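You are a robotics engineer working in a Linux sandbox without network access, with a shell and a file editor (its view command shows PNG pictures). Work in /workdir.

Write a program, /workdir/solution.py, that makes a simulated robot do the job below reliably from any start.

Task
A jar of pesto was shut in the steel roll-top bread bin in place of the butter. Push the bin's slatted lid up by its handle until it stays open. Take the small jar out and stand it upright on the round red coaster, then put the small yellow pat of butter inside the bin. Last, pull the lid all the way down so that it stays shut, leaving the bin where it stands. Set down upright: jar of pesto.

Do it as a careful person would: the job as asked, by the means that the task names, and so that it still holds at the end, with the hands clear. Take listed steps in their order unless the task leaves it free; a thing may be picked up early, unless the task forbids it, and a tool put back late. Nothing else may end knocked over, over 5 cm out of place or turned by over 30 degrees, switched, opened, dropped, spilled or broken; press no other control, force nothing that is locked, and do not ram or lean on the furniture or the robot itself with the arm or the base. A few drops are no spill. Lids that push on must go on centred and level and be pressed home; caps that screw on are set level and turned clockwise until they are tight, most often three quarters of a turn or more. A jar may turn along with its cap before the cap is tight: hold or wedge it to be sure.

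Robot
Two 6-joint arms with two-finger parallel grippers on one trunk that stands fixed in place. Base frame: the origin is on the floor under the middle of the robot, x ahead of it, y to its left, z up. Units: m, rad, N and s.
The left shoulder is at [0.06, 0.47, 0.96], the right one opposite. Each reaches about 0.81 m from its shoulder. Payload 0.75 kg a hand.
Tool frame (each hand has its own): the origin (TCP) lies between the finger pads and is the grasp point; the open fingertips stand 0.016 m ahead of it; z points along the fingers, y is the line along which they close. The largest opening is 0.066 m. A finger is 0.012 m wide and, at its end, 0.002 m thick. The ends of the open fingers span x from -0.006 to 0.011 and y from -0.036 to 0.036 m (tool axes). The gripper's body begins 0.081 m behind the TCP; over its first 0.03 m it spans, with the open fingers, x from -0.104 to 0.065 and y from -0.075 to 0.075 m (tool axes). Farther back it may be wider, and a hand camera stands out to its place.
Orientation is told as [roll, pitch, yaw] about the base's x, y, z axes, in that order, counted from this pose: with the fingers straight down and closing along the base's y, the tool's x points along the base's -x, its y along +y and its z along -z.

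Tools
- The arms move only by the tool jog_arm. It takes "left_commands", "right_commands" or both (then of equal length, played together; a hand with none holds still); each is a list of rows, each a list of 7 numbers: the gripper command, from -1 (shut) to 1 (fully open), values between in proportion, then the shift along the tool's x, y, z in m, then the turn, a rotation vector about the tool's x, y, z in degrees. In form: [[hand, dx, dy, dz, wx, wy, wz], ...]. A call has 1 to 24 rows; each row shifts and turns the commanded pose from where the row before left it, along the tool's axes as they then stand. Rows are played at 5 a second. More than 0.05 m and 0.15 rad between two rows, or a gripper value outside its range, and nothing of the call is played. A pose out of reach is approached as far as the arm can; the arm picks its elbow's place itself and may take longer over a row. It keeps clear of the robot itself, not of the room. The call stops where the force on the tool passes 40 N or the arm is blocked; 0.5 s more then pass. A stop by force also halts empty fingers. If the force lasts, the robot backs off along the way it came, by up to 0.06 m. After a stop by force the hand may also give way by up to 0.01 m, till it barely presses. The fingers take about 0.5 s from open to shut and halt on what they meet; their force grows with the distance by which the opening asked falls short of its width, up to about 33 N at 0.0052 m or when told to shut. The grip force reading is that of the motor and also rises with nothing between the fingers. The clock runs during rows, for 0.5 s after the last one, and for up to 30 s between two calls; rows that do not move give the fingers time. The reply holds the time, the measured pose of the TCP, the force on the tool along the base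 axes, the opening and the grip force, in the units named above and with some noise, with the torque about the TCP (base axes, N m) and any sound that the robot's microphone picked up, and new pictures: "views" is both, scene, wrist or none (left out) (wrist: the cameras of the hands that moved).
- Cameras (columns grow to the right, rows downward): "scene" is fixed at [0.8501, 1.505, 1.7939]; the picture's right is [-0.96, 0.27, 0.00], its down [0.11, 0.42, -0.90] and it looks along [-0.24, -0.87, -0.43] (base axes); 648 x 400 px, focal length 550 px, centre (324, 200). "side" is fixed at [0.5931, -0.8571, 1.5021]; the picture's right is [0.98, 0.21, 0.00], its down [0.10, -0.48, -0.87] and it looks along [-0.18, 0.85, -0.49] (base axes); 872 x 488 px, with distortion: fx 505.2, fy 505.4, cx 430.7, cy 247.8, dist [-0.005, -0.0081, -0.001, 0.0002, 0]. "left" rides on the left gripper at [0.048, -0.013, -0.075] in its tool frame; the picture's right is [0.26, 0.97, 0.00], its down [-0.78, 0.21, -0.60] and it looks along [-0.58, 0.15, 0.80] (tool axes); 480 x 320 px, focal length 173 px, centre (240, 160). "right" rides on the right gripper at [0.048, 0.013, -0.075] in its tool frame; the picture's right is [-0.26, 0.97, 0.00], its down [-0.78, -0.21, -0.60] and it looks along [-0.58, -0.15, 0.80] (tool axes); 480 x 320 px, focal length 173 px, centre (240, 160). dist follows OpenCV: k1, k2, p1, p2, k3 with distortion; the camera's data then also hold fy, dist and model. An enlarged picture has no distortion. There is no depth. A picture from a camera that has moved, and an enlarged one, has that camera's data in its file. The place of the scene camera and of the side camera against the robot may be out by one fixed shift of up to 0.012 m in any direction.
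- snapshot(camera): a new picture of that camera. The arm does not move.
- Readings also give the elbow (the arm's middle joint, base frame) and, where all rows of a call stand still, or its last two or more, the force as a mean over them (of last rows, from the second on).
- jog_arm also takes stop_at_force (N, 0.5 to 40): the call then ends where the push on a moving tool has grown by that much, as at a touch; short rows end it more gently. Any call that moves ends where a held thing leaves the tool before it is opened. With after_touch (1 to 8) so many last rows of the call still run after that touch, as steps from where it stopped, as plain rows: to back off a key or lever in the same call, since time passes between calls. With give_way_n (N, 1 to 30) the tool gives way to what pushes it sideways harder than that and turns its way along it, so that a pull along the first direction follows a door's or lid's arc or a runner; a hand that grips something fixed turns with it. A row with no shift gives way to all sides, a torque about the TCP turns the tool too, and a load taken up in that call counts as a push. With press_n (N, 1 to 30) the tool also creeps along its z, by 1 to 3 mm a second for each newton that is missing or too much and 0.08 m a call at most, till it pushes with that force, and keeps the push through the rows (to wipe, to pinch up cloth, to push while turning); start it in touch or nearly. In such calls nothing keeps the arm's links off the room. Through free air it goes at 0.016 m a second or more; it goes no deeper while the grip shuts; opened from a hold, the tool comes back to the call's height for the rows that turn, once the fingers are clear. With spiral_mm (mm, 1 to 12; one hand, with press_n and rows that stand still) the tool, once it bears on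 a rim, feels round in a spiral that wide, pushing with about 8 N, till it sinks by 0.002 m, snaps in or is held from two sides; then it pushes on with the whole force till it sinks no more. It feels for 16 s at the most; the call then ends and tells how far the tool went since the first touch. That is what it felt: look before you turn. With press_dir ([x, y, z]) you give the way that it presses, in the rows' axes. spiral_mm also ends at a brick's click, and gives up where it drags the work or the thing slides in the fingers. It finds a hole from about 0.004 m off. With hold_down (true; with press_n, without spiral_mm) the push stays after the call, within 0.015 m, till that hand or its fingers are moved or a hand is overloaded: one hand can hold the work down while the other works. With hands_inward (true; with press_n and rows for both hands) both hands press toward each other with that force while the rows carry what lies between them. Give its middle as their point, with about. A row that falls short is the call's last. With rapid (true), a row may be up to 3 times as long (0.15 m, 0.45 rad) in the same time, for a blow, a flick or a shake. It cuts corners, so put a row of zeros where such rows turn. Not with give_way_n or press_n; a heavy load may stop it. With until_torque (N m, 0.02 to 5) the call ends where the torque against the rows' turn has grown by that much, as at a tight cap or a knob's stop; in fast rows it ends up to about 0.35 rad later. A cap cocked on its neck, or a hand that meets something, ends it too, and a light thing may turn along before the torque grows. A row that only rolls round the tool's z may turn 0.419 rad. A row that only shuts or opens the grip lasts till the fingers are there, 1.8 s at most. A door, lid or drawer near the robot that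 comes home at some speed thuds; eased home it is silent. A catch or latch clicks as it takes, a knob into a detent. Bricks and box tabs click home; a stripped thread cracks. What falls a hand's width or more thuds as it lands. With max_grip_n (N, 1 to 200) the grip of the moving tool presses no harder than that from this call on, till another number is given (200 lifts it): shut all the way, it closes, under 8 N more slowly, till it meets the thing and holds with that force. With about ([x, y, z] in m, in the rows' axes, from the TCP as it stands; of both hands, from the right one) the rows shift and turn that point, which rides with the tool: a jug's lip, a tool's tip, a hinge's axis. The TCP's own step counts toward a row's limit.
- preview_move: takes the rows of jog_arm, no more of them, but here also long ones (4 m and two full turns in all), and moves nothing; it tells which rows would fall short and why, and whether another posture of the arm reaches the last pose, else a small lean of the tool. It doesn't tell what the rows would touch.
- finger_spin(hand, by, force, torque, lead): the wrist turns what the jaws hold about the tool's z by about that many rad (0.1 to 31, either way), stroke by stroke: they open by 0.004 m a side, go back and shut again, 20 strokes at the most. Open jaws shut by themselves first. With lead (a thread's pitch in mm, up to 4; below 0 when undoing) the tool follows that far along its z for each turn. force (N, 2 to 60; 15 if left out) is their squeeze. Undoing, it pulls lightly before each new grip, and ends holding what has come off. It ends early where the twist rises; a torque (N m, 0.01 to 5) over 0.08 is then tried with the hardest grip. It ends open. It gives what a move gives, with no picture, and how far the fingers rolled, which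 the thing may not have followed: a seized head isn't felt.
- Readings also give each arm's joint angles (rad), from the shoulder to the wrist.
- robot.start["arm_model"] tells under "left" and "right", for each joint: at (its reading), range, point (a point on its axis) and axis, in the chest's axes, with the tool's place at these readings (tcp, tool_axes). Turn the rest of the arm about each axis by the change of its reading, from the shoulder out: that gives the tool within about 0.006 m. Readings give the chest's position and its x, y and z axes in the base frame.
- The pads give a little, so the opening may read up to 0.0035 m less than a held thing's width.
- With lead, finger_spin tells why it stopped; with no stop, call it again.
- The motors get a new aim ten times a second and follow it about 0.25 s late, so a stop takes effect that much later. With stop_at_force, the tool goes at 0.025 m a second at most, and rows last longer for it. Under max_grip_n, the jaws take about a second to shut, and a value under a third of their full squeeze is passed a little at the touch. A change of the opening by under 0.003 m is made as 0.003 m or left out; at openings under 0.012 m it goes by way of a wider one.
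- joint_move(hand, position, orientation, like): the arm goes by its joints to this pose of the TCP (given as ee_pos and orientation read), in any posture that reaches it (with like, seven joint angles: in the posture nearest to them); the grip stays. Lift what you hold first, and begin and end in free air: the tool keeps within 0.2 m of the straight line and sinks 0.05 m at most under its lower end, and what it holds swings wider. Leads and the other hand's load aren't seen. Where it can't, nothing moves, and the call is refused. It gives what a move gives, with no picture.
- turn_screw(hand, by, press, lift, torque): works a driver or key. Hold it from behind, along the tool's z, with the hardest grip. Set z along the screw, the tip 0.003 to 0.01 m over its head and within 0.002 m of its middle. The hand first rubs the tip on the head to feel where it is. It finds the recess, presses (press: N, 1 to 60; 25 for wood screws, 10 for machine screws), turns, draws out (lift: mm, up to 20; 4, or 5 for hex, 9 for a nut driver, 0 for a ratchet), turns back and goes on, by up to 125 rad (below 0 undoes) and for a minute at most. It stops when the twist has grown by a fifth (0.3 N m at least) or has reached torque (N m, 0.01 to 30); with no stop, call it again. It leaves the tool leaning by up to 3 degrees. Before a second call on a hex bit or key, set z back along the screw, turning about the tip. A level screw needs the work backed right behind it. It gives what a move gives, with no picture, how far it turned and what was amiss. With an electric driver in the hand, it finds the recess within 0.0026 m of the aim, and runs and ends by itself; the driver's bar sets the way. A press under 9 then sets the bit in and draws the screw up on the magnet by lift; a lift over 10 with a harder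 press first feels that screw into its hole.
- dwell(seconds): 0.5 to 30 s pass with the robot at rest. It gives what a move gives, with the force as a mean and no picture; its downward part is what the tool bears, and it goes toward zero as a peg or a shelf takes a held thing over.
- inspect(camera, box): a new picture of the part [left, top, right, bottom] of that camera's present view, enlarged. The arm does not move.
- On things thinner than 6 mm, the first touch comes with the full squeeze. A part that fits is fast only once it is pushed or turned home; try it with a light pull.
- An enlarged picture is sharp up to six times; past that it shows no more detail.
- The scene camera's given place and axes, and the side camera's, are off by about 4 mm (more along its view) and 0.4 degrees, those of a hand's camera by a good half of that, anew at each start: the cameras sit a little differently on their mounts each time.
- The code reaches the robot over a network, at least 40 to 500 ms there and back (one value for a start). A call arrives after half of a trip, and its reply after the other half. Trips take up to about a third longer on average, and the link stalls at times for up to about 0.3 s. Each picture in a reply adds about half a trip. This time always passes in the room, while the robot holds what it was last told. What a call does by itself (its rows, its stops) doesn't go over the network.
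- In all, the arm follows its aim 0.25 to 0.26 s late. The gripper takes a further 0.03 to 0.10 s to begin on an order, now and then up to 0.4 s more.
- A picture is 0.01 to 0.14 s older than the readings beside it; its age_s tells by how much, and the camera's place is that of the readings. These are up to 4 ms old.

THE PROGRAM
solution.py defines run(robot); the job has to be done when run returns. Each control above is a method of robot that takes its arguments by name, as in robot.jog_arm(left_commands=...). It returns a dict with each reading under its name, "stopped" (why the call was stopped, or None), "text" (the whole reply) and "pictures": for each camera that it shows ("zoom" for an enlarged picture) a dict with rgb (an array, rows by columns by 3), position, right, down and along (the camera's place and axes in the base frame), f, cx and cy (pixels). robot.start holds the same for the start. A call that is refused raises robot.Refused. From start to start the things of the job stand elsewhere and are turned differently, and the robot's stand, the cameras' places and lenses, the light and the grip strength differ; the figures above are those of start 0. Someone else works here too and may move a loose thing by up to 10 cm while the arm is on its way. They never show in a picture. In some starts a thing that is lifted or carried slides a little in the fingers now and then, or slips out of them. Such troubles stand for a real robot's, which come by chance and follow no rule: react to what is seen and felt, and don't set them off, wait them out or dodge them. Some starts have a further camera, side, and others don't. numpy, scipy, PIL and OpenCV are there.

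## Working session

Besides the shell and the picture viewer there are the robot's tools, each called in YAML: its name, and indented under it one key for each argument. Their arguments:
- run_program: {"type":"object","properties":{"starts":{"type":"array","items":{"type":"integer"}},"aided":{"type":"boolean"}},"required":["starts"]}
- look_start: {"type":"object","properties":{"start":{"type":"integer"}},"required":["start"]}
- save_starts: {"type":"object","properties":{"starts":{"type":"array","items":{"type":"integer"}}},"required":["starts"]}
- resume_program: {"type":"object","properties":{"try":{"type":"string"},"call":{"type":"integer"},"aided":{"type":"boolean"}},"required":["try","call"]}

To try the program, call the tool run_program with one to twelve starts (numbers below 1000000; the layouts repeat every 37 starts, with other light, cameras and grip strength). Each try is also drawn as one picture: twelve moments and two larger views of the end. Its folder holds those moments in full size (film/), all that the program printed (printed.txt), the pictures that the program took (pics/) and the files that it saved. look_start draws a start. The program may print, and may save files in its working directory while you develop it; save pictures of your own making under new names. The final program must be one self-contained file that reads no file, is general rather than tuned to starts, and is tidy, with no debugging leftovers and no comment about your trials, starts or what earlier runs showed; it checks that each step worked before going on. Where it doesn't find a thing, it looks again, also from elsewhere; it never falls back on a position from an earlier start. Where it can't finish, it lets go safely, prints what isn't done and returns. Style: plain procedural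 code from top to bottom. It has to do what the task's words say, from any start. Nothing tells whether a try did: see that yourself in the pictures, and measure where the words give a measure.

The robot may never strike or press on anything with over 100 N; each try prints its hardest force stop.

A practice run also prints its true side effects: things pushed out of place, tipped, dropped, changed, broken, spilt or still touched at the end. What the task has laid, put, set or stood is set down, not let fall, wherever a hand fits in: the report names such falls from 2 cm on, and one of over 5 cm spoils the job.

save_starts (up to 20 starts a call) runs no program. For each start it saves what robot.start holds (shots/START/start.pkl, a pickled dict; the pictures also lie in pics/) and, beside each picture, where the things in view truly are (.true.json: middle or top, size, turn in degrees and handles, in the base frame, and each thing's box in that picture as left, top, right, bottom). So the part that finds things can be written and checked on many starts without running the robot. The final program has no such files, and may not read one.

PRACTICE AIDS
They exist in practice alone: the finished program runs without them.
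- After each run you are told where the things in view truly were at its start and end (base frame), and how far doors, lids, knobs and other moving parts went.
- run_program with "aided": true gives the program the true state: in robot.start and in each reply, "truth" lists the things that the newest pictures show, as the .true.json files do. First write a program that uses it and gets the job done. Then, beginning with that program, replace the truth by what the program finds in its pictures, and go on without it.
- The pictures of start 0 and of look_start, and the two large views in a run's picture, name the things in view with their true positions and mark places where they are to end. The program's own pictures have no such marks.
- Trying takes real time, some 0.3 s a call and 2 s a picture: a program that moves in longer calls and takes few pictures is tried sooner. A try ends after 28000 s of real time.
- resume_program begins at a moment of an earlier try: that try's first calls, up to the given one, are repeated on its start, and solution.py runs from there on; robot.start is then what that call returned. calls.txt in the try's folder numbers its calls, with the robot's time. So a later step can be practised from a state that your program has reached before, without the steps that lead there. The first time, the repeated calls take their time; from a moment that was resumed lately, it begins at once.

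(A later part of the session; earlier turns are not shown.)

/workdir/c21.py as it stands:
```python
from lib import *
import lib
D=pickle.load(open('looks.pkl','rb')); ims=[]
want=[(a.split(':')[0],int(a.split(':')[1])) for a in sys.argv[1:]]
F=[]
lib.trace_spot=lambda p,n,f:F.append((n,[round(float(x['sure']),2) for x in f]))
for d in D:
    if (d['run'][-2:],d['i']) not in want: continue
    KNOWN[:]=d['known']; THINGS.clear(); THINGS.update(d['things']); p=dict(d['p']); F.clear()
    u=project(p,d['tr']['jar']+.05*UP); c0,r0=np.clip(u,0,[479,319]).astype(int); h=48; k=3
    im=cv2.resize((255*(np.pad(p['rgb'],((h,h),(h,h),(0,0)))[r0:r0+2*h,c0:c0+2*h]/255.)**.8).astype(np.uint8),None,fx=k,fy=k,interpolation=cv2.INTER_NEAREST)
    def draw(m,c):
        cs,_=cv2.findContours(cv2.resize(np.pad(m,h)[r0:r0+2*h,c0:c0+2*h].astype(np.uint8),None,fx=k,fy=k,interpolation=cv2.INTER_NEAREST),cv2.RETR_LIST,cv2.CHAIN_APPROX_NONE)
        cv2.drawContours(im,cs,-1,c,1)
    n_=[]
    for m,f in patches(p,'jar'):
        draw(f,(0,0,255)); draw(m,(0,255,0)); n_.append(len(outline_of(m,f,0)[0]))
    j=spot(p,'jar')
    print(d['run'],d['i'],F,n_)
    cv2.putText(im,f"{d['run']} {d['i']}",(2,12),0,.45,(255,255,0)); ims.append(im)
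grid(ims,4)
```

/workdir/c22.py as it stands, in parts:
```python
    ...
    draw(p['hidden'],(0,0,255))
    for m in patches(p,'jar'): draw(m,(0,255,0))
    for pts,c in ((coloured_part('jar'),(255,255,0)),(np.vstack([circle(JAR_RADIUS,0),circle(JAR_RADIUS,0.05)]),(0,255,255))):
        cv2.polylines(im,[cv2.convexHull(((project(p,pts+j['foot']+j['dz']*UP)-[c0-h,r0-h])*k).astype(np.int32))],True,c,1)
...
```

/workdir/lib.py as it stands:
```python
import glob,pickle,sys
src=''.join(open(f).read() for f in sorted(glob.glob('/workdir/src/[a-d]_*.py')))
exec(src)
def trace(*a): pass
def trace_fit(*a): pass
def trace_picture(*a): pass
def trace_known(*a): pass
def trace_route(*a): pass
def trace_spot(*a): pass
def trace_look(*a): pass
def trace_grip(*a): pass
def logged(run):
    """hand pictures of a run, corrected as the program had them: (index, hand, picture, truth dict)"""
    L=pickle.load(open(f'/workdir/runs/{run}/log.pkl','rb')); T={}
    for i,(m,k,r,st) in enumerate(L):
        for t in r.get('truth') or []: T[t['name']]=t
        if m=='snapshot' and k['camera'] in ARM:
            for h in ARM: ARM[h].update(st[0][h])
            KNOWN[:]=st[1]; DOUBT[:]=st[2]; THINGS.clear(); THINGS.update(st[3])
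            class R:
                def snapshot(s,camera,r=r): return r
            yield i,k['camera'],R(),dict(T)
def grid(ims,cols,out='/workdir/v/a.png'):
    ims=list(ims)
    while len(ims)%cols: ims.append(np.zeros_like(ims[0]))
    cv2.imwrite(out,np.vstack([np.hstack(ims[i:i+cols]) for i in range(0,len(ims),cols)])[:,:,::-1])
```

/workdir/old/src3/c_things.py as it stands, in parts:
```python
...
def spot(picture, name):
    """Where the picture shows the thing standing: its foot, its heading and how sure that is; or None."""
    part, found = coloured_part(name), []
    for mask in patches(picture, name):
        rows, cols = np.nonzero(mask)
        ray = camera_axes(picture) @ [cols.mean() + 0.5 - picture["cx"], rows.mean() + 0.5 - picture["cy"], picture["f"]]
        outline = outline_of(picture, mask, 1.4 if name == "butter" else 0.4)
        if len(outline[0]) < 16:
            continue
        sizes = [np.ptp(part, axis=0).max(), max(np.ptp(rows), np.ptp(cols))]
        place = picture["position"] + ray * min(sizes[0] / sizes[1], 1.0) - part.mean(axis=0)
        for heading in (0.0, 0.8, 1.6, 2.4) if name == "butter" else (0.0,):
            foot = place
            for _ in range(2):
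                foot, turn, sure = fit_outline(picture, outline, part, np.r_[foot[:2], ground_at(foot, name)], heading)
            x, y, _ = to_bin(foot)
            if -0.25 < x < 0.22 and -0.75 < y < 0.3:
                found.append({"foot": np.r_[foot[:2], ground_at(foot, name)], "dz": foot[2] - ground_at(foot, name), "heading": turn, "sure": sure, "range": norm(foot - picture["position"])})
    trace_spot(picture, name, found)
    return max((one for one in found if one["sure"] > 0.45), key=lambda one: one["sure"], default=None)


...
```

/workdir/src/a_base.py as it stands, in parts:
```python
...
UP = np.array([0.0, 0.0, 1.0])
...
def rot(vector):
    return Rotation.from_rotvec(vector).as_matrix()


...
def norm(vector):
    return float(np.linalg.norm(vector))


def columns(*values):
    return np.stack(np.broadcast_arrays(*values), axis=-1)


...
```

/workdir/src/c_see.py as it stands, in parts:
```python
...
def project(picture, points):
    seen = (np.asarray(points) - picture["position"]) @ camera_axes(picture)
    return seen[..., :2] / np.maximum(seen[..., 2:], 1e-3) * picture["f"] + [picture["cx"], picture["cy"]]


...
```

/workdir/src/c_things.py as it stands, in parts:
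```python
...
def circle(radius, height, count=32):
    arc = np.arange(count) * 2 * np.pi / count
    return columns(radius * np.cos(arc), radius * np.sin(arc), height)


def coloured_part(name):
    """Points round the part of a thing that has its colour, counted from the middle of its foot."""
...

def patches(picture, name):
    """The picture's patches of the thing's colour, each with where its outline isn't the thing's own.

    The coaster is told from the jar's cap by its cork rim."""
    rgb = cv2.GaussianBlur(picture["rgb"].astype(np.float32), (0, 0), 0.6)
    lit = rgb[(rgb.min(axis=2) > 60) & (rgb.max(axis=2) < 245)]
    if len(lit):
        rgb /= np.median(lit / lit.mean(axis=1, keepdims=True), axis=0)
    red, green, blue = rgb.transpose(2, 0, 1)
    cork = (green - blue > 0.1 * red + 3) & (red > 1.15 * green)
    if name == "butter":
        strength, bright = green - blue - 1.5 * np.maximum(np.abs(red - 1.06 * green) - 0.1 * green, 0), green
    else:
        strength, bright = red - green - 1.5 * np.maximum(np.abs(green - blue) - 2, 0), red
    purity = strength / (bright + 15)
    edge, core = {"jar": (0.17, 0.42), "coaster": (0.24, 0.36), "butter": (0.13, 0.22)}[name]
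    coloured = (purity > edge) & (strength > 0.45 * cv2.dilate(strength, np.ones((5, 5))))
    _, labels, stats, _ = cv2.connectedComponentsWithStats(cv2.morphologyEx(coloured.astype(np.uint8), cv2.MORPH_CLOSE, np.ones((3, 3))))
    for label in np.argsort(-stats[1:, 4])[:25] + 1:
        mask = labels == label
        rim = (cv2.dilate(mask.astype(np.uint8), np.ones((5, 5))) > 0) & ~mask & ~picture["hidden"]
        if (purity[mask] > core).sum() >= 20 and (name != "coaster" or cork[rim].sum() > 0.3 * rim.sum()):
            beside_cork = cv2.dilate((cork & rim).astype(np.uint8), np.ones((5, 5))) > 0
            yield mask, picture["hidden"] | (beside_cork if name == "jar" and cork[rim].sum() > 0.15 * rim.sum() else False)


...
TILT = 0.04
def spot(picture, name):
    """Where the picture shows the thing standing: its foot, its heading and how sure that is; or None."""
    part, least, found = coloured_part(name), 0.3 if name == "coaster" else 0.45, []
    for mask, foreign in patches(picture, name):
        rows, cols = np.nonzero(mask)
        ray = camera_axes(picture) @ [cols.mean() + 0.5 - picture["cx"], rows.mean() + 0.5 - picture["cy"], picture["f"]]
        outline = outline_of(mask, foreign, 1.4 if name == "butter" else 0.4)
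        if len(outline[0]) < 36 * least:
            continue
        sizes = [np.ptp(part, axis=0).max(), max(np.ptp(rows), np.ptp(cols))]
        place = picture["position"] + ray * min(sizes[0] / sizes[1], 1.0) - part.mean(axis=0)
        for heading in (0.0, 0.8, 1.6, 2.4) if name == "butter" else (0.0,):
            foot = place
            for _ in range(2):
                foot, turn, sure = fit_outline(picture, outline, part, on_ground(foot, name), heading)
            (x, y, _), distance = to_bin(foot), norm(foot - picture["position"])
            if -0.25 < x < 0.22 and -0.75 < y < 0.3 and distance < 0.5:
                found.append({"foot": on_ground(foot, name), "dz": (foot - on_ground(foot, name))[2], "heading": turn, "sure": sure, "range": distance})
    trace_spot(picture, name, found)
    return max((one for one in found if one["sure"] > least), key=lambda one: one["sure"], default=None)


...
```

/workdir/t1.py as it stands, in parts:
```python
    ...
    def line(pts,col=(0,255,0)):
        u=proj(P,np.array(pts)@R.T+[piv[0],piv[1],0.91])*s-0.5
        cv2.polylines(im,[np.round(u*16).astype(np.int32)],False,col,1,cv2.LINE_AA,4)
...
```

View /workdir/v/a.png

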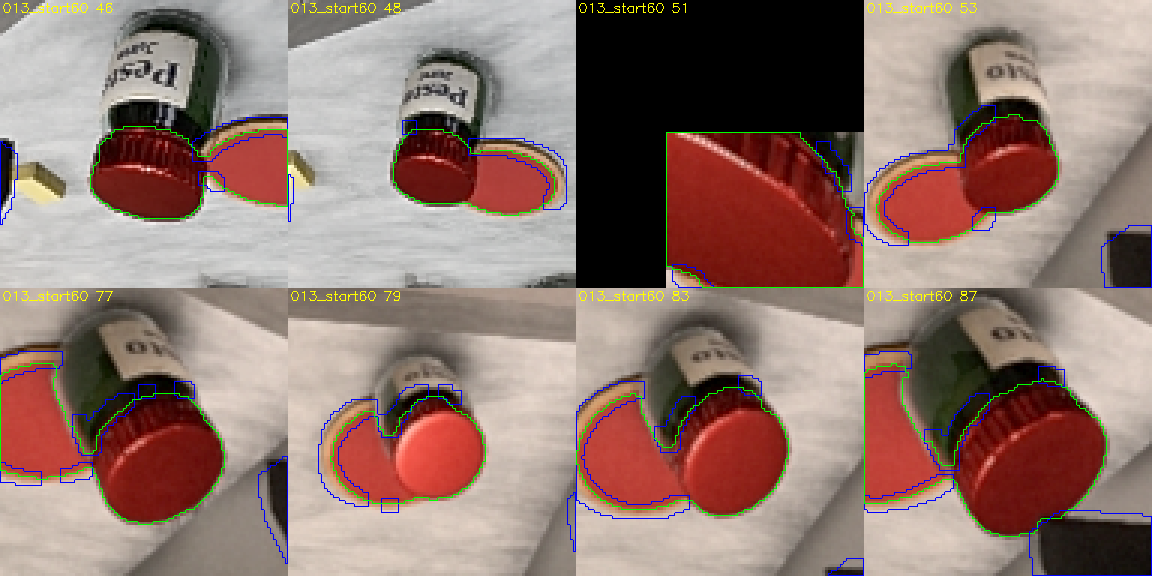

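```bash
cd /workdir && python - <<'EOF'
p='src/c_things.py'; s=open(p).read()
a=s.index('def patches('); b=s.index('def spot(')
s=s[:a]+'''def blobs(mask, most):
    _, labels, stats, _ = cv2.connectedComponentsWithStats(mask.astype(np.uint8), connectivity=4)
    return [labels == label for label in np.argsort(-stats[1:, 4])[:most] + 1 if stats[label, 4] >= 20]


def halves(mask):
    """The two parts of a patch that has a waist, as where the jar's cap shows against the coaster."""
    contour = max(cv2.findContours(mask.astype(np.uint8), cv2.RETR_EXTERNAL, cv2.CHAIN_APPROX_NONE)[0], key=len)[:, 0]
    hull = cv2.convexHull(contour)
    depth = np.array([cv2.pointPolygonTest(hull, (float(x), float(y)), True) for x, y in contour])
    bays = (np.cumsum(depth < 0.5) % (depth < 0.5).sum())
    first = np.argmax(depth)
    second = np.argmax(depth * (bays != bays[first]))
    if depth[first] < 2.5 or depth[second] < 1:
        return []
    return blobs(cv2.line(mask.astype(np.uint8), contour[first].tolist(), contour[second].tolist(), 0), 2)


def patches(picture, name):
    """The picture's patches of the thing's colour, as masks. Red ones with a cork rim are the coaster's."""
    rgb = cv2.GaussianBlur(picture["rgb"].astype(np.float32), (0, 0), 0.6)
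    lit = rgb[(rgb.min(axis=2) > 60) & (rgb.max(axis=2) < 245)]
    if len(lit):
        rgb /= np.median(lit / lit.mean(axis=1, keepdims=True), axis=0)
    red, green, blue = rgb.transpose(2, 0, 1)
    cork = (green - blue > 0.1 * red + 3) & (red > 1.15 * green) & (red > 45)
    if name == "butter":
        strength, bright = green - blue - 1.5 * np.maximum(np.abs(red - 1.06 * green) - 0.1 * green, 0), green
    else:
        strength, bright = red - green - 1.5 * np.maximum(np.abs(green - blue) - 2, 0), red
    purity = strength / (bright + 15)
    edge, core = {"jar": (0.17, 0.42), "coaster": (0.24, 0.36), "butter": (0.13, 0.22)}[name]
    coloured = (purity > edge) & (strength > 0.45 * cv2.dilate(strength, np.ones((5, 5))))
    coloured = cv2.morphologyEx(coloured.astype(np.uint8), cv2.MORPH_CLOSE, np.ones((3, 3)))
    for blob in blobs(coloured, 25):
        for mask in [blob] + ([] if name == "butter" else halves(blob)):
            rim = (cv2.dilate(mask.astype(np.uint8), np.ones((5, 5))) > 0) & ~blob & ~picture["hidden"]
            corked = cork[rim].sum() > 0.3 * rim.sum()
            if (purity[mask] > core).sum() >= 20 and (name == "butter" or corked == (name == "coaster")):
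                yield mask


def outline_of(picture, mask, margin):
    """Directions in the picture, and how far the patch reaches along each, where nothing cuts it off."""
    rows, cols = np.nonzero(mask)
    ways = circle(1, 0, 36)[:, :2]
    reach = columns(cols + 0.5, rows + 0.5) @ ways.T
    cut = np.ones(mask.shape, bool)
    cut[2:-2, 2:-2] = False
    cut = (cut | picture["hidden"])[rows, cols]
    whole = ~(cut[:, None] & (reach > reach.max(axis=0) - 0.7)).any(axis=0)
    return ways[whole], reach.max(axis=0)[whole] + margin


def fit_outline(picture, outline, name, foot, heading):
    """Shift and turn the thing till its outline is the patch's. Returns its foot, its heading and how well it fits."""
    (ways, reach), part = outline, coloured_part(name)
    middle, distance = part.mean(axis=0), norm(foot - picture["position"])
    slack, lean = 0.7 + 0.0008 * picture["f"] / distance, 0.0 if name == "coaster" else 0.04

    def misfit(guess):
        turn = rot([*lean * guess[4:], 0]) @ rot(guess[3] * UP)
        pixels = project(picture, (part - middle) @ turn.T + middle + foot + guess[:3])
        return np.r_[(pixels @ ways.T).max(axis=0) - reach, guess[4:], np.full(6, guess[2] / (0.002 + 0.012 * distance))]

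    guess = np.array([0, 0, 0, heading, 0, 0])
    for loss, scale in (("soft_l1", slack), ("cauchy", slack / 2)):
        fitted = least_squares(misfit, guess, x_scale=[0.01, 0.01, 0.01, 0.5, 5, 5], loss=loss, f_scale=scale, max_nfev=40)
        guess = fitted.x
    off, raised = fitted.fun[:len(ways)] / slack, fitted.fun[-1]
    sure = (np.exp(-0.5 * off ** 2).sum() - 2 * (off < -2.5).sum()) / 36 - 0.03 * raised ** 2 - 0.003 * norm(guess[4:]) ** 2
    return foot + guess[:3], np.degrees(guess[3]), sure


'''+s[b:]
s=s.replace('for mask, foreign in patches(picture, name):','for mask in patches(picture, name):').replace('outline_of(mask, foreign, 1.4','outline_of(picture, mask, 1.4').replace("fit_outline(picture, outline, part, on_ground","fit_outline(picture, outline, name, on_ground")
open(p,'w').write(s)
s=open('c21.py').read()
s=s.replace("for m,f in patches(p,'jar'):\n        draw(f,(0,0,255)); draw(m,(0,255,0)); n_.append(len(outline_of(m,f,0)[0]))","for m in patches(p,'jar'):\n        draw(m,(0,255,0)); n_.append(len(outline_of(p,m,0)[0]))")
open('c21.py','w').write(s)
EOF
export OMP_NUM_THREADS=1; python c21.py 60:46 60:48 60:51 60:53 60:77 60:79 60:83 60:87;  time python c19.py v > new19.txt;  grep -v "^   " new19.txt; sed -n '1,/^coaster near/p' new19.txt | grep None | tr -s ' ' | tr '\n' ';'
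```

```text
013_start60 46 [('jar', [0.94])] [36, 36]
013_start60 48 [('jar', [-5.33, 0.87])] [36, 36, 36]
013_start60 51 [('jar', [])] [15]
013_start60 53 [('jar', [-5.79, 0.86])] [36, 36, 9]
013_start60 77 [('jar', [-3.97, 0.8])] [36, 36, 0]
013_start60 79 [('jar', [-4.99, 0.6])] [36, 36, 0, 19]
013_start60 83 [('jar', [0.78])] [36]
013_start60 87 [('jar', [0.69])] [32, 0]
jar near n 43 missed 2 wrong 0 mean [3.5 2. ] sd [3.7 2.6] max [21.2  7.5] sure [0.81 0.87]
jar far n 193 missed 7 wrong 1 mean [-1.1  1.1] sd [3.9 2.1] max [18.1  7.5] sure [0.53 0.92]
coaster near n 2 missed 0 wrong 0 mean [ 4.7 -1.7] sd [0.7 0.2] max [5.4 1.9] sure [0.68 0.68]
coaster far n 106 missed 15 wrong 0 mean [ 1.7 -0.1] sd [3.1 2.3] max [14.2  5.4] sure [0.36 0.63]
coaster under n 146 missed 7 wrong 1 mean [-0.2  1.2] sd [5.4 2.5] max [29.9  8.4] sure [0.36 0.58]
butter near n 37 missed 0 wrong 0 mean [3.6 2.7] sd [4.  3.8] max [11.4 11. ] sure [0.91 0.94]
butter far n 174 missed 11 wrong 0 mean [2.7 1.2] sd [4.5 2.5] max [15.8 10.6] sure [0.68 0.94]
 013_start54 71 0.17 None None; 013_start56 66 0.15 None None; 011_start4 62 0.35 None None; 012_start17 28 0.44 None None; 012_start17 137 0.39 None None; 012_start32 98 0.29 None None; 013_start60 51 0.26 None None; 013_start60 119 0.34 None None; 013_start66 51 0.31 None None;
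real	2m6.025s
user	2m5.691s
sys	0m1.288s
```

```bash
cd /workdir && grep -v None new19.txt | awk '/^   /{ if ($0 ~ /\[ *-?[0-9]*(1[4-9]|[2-9][0-9])\./ ) print; next} {print $1,$2}'; python c21.py 54:71 56:66 66:51 32:98 36:45 60:119 t4:62 17:137
```

```text
jar near
     012_start36 45 0.14 0.62 [21.  7.]
jar far
     011_start4 51 0.26 0.88 [18. -0.]
coaster near
coaster far
     012_start17 47 0.45 0.38 [14.  2.]
coaster under
     012_start17 148 0.47 0.48 [15.  3.]
     012_start32 78 0.40 0.48 [30.  4.]
     012_start32 140 0.26 0.33 [-30. -43.]
     013_start56 66 0.16 0.42 [17. -6.]
     013_start66 54 0.24 0.4 [30. -1.]
butter near
butter far
     013_start48 41 0.43 0.47 [16. 11.]
011_start4 62 [('jar', [])] []
012_start17 137 [('jar', [])] [36]
012_start32 98 [('jar', [0.33])] [18, 36]
012_start36 45 [('jar', [0.6, 0.46, 0.62])] [25, 20, 34]
013_start54 71 [('jar', [-0.21])] [9, 14, 17]
013_start56 66 [('jar', [])] [16, 21, 36, 18, 12, 36, 19]
013_start60 119 [('jar', [-5.15])] [36, 36, 0, 21, 20]
013_start66 51 [('jar', [0.44])] [0, 17, 9, 5]
```

View /workdir/v/a.png

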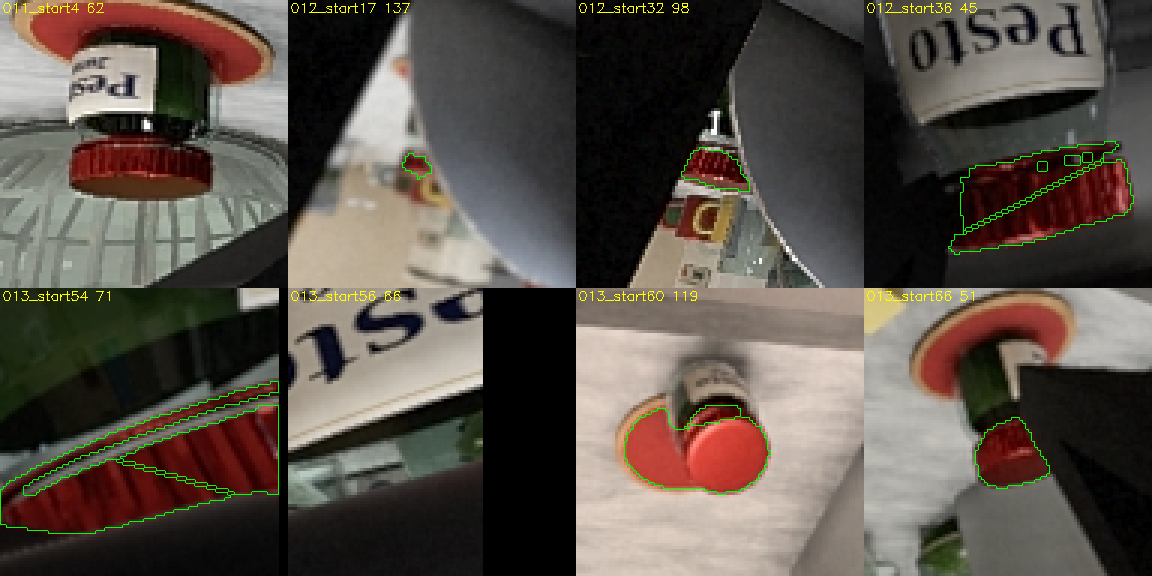

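```bash
cd /workdir && cat src/a_base.py src/b_move.py
```

```text
"""Open the bread bin, stand its jar on the coaster, put the butter in, shut the lid."""
import cv2
import numpy as np
from scipy.ndimage import gaussian_filter1d, map_coordinates
from scipy.optimize import least_squares
from scipy.spatial.transform import Rotation

# The bin's own frame: origin on the counter under the hinge's middle, x to the back, y along the hinge.
COUNTER = 0.91
HINGE = np.array([0.0, 0.0, 0.134])
BAR = np.array([-0.144, 0.0, 0.032])
SEAMS = np.array([[-123.5, -120.2, -114, -103.7, -89.2, -70.5, -52.3, -30, -6], [0] * 9,
                  [10, 33.4, 56.8, 77.6, 96.2, 111.5, 122.8, 131, 133.5]]).T / 1000
BIN_FLOOR = 0.006
LID_OPEN = np.radians(103)
JAR_RADIUS, JAR_HEIGHT, CAP_RADIUS, CAP_HEIGHT = 0.025, 0.07, 0.022, 0.0165
COASTER_RADIUS, COASTER_HEIGHT, COASTER_RED = 0.045, 0.005, 0.039
BUTTER = np.array([0.03, 0.024, 0.014])

# How each is held: the grip's height on it and place on the pads, the fingers' pitch and how much that may change
# on the way, their opening before, during and after, their force, and the radius of the thing's footprint.
HOLD = {"jar": dict(height=0.042, pad=0.002, pitch=38, tilt=0, wide=0.066, width=0.048, loose=0.066, force=20, radius=0.025),
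        "butter": dict(height=0.015, pad=0.008, pitch=52, tilt=22, wide=0.056, width=0.026, loose=0.042, force=4, radius=0.016)}
APPROACH, LIFT, HOVER = 0.06, 0.011, 0.016
WORST = 15

SHOULDER = {"left": np.array([0.06, 0.47, 0.96]), "right": np.array([0.06, -0.47, 0.96])}
SIDE = {"left": -1, "right": 1}
UPPER_ARM, FOREARM, HAND, ELBOW_KINK = 0.3058, 0.3, 0.1997, 0.1958
JOINT_RANGE = np.array([[-3.0, -1.75, 0.15, -2.95, 0.0, -2.95], [3.0, 1.2, 3.05, 2.95, 2.19, 2.95]])
TOOL_DOWN = np.diag([-1.0, 1.0, -1.0])
TOOL_AHEAD = np.array([[0.0, 0.0, 1.0], [0.0, 1.0, 0.0], [-1.0, 0.0, 0.0]])
WIDEST = 0.066
UP = np.array([0.0, 0.0, 1.0])

# What the pictures of the bin have taught so far, and its covariance: the bin's x, y and heading,
# the lid's angle, then for each arm the errors of its six joint readings and of its camera's place.
KNOWN = np.zeros(22)
DOUBT = np.zeros((22, 22))
LID = 3
JOINTS = {"left": slice(4, 10), "right": slice(13, 19)}
LENS = {"left": slice(10, 13), "right": slice(19, 22)}

ARM = {"left": {}, "right": {}}
THINGS = {}


# ---------------------------------------------------------------- geometry

def rot(vector):
    return Rotation.from_rotvec(vector).as_matrix()


def rotvec(matrix):
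    return Rotation.from_matrix(matrix).as_rotvec()


def norm(vector):
    return float(np.linalg.norm(vector))


def columns(*values):
    return np.stack(np.broadcast_arrays(*values), axis=-1)


def tool_axes(heading, pitch, roll=0.0):
    """Fingers pointing along `heading`, `pitch` below level and closing level if not rolled (degrees)."""
    return Rotation.from_euler("ZYZ", columns(heading, pitch + 90, roll), degrees=True).as_matrix()


def heading_to(hand, point):
    way = point - SHOULDER[hand]
    return np.degrees(np.arctan2(way[..., 1], way[..., 0]))


def bin_pose():
    return np.r_[KNOWN[:2], COUNTER], rot(KNOWN[2] * UP)


def from_bin(points):
    origin, axes = bin_pose()
    return np.asarray(points) @ axes.T + origin


def to_bin(points):
    origin, axes = bin_pose()
    return (np.asarray(points) - origin) @ axes


def with_lid(points, angle):
    """Where points of the shut lid are once it is turned up by `angle`."""
    return (np.asarray(points) - HINGE) @ rot([0, angle, 0]).T + HINGE


def forward(hand, q):
    side = SIDE[hand]
    waist = rot([0, 0, side * q[0]])
    elbow = SHOULDER[hand] + waist @ rot([0, q[1] + ELBOW_KINK, 0]) @ (UPPER_ARM * UP)
    forearm = waist @ rot([0, q[1] + q[2] - np.pi / 2, 0])
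    axes = forearm @ rot([side * q[3], 0, 0]) @ rot([0, q[4], 0]) @ rot([side * q[5], 0, 0]) @ TOOL_AHEAD
    return elbow + FOREARM * forearm[:, 0] + HAND * axes[:, 2], axes


def inverse(hand, points, axes):
    """Joint angles for tool poses; the elbow comes out straight where a pose is out of reach."""
    side = SIDE[hand]
    x, y, z = (points - HAND * axes[..., 2] - SHOULDER[hand]).T
    bend = np.arccos(np.clip((x * x + y * y + z * z - UPPER_ARM ** 2 - FOREARM ** 2) / (2 * UPPER_ARM * FOREARM), -1, 1))
    waist, elbow = np.arctan2(y, x), bend + ELBOW_KINK
    shoulder = (np.arctan2(np.hypot(x, y), z) - ELBOW_KINK
                - np.arctan2(FOREARM * np.sin(bend), UPPER_ARM + FOREARM * np.cos(bend)))
    forearm = Rotation.from_euler("ZY", columns(waist, shoulder + elbow - np.pi / 2))
    m = forearm.inv().as_matrix() @ axes @ TOOL_AHEAD.T
    return columns(side * waist, shoulder, elbow, side * np.arctan2(m[..., 1, 0], -m[..., 2, 0]),
                   np.arccos(np.clip(m[..., 0, 0], -1, 1)), side * np.arctan2(m[..., 0, 1], m[..., 0, 2]))


def between(first, last, shares):
    """Poses at these shares of the straight way from one pose to another."""
    turns = rot(np.outer(shares, rotvec(last[1] @ first[1].T)))
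    return first[0] + np.outer(shares, last[0] - first[0]), turns @ first[1]


def search(score, spread, stages, count, brood=1500):
    """Maximise score(guesses, stage) round zero by keeping and varying the best of many guesses."""
    random = np.random.default_rng(0)
    guesses = random.uniform(-1, 1, (count, len(spread))) * spread
    for k, stage in enumerate(stages):
        scores = score(guesses, stage)
        best = guesses[np.argsort(-scores)[:max(5, int(brood / 7.5 * 0.6 ** k))]]
        a, b, c = best[random.integers(len(best), size=(3, brood))]
        noise = random.normal(size=a.shape) * spread * 0.12 * 0.65 ** k
        guesses = np.vstack([best, a + 0.3 * (b - c) * random.random((brood, 1)) + noise * random.random((brood, 1))])
    return best[0], float(scores.max())


# ---------------------------------------------------------------- moving the arms

def note(reply):
    """Keep the newest readings of both arms."""
    for hand, arm in ARM.items():
        if hand + "_ee_pos" in reply:
            axes = Rotation.from_euler("xyz", reply[hand + "_orientation"]).as_matrix() @ TOOL_DOWN
            arm.update(read=(np.array(reply[hand + "_ee_pos"]), axes), opening=reply[hand + "_opening"])
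    return reply


def begin(robot):
    note(robot.start)
    for arm in ARM.values():
        arm.update(aim=arm["read"], home=arm["read"], grip=1.0, load=np.zeros((0, 3)), way=np.zeros(6), bias=np.zeros(6))
    THINGS.clear()
    KNOWN[:] = 0
    DOUBT[:] = np.diag(np.r_[np.zeros(4), np.tile([0.016, 0.012, 0.014, 0.04, 0.03, 0.04, 0.002, 0.002, 0.002], 2)] ** 2)


def true_joints(hand):
    return inverse(hand, *ARM[hand]["read"]) + KNOWN[JOINTS[hand]]


def true_pose(hand):
    return forward(hand, true_joints(hand))


def aim_for(hand, q):
    """The pose that the soft joints have to be told to get to q against sag and friction, going the way they go now."""
    lever = UPPER_ARM * np.sin(q[1] + ELBOW_KINK) + FOREARM / 2 * np.sin(q[1] + q[2]) + 0.025
    friction = np.array([0.002, 0.0095 + 0.027 * lever, 0.004, 0.001, 0.002, 0.001])
    sag = np.array([0, 0.085 * lever - 0.0065, 0, 0, 0, 0])
    return forward(hand, q - KNOWN[JOINTS[hand]] + ARM[hand]["way"] * friction - sag + ARM[hand]["bias"])


def play(robot, hand, aims, **options):
    """Send commanded poses as rows. Returns why the arm was stopped, or None."""
    arm = ARM[hand]
    rows = []
    for point, axes in aims:
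        last_point, last_axes = arm["aim"]
        shift, turn = point - last_point, rotvec(last_axes.T @ axes)
        parts = int(max(norm(shift) / 0.048, norm(turn) / 0.145)) + 1
        for k in range(parts):
            step = (last_axes @ rot(turn * k / parts)).T @ shift / parts
            rows.append([float(v) for v in (arm["grip"], *step, *np.degrees(turn / parts))])
        arm["aim"] = point, axes
    for part in np.array_split(rows, -(-len(rows) // 24)):
        reply = note(robot.jog_arm(**{hand + "_commands": part.tolist()}, **options))
        if reply["stopped"]:
            trace("stopped", hand, reply["stopped"])
            arm["aim"] = arm["read"]
            return reply["stopped"]
        if "out of reach" in reply["text"]:
            trace("stopped", hand, "short")
            arm["aim"] = aim_for(hand, true_joints(hand))
            return "out of reach"
    return None


def travel(robot, hand, poses, speed=0.12, free=True):
    """Go along straight lines through true poses. Returns why the arm was stopped, or None."""
    arm = ARM[hand]
    pose, q = true_pose(hand), true_joints(hand)
    start, turned_at, path = q, q.copy(), []
    for goal in poses:
        qs = np.unwrap(np.vstack([q, inverse(hand, *between(pose, goal, np.linspace(0, 1, 25)))]), axis=0)[1:]
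        stretch = np.clip((qs[1:, 2:3] - 0.3) / 0.8, 0.3, 1.0)
        joint_time = (np.abs(np.diff(qs, axis=0)) / stretch / [0.5, 0.35, 0.5, 0.8, 0.7, 0.9]).max(axis=1)
        clock = np.r_[0, np.cumsum(np.maximum(joint_time, norm(goal[0] - pose[0]) / 24 / speed) + 1e-6)]
        for t in np.linspace(0, clock[-1], int(clock[-1] / 0.2) + 2)[1:]:
            path.append(np.array([np.interp(t, clock, column) for column in qs.T]))
        pose, q = goal, qs[-1]
    if (path < np.minimum(JOINT_RANGE[0], start - 0.02)).any() or (path > np.maximum(JOINT_RANGE[1], start + 0.02)).any():
        trace("stopped", hand, "range")
        return "out of reach"
    aims = []
    for q in path:
        moved = np.abs(q - turned_at) > 0.002
        arm["way"][moved] = np.sign(q - turned_at)[moved]
        turned_at[moved] = q[moved]
        aims.append(aim_for(hand, q))
    stopped = play(robot, hand, aims + aims[-1:])
    if free and not stopped:
        now = true_joints(hand)
        error = (q - now + np.pi) % (2 * np.pi) - np.pi
        learnt = (np.abs(now - start) > 0.003) | (error * arm["way"] > 0.002)
        arm["bias"] = np.clip(arm["bias"] + 0.7 * error * learnt, -0.02, 0.02)
    return stopped


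def has_slipped(hand):
    return len(ARM[hand]["load"]) > 0 and ARM[hand]["opening"] < ARM[hand]["held"] - 0.004


def move(robot, hand, poses, speed=0.12, within=0.012):
    """Travel through free air and close in on the last pose. True if the tool got there."""
    for attempt in range(4):
        stopped = travel(robot, hand, poses, speed)
        here = true_pose(hand)[0]
        trace("move", hand, attempt, np.round((here - poses[-1][0]) * 1000, 1))
        if has_slipped(hand):
            return False
        if not stopped and norm(here - poses[-1][0]) < within:
            return True
        nearest = int(np.argmin([norm(point - here) for point, _ in poses])) if stopped else len(poses) - 1
        poses, speed = poses[nearest:], speed / 2 if stopped else speed
    return not stopped and norm(here - poses[-1][0]) < within + 0.006


def set_fingers(robot, hand, width, force=200):
    """Open or shut the fingers with the arm at rest. Returns the opening that is read then."""
    arm = ARM[hand]
    if arm["grip"] != 2 * width / WIDEST - 1:
        arm["grip"] = 2 * width / WIDEST - 1
        play(robot, hand, [arm["aim"]] * (3 if force == 200 else 7), max_grip_n=force)
    return arm["opening"]
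```

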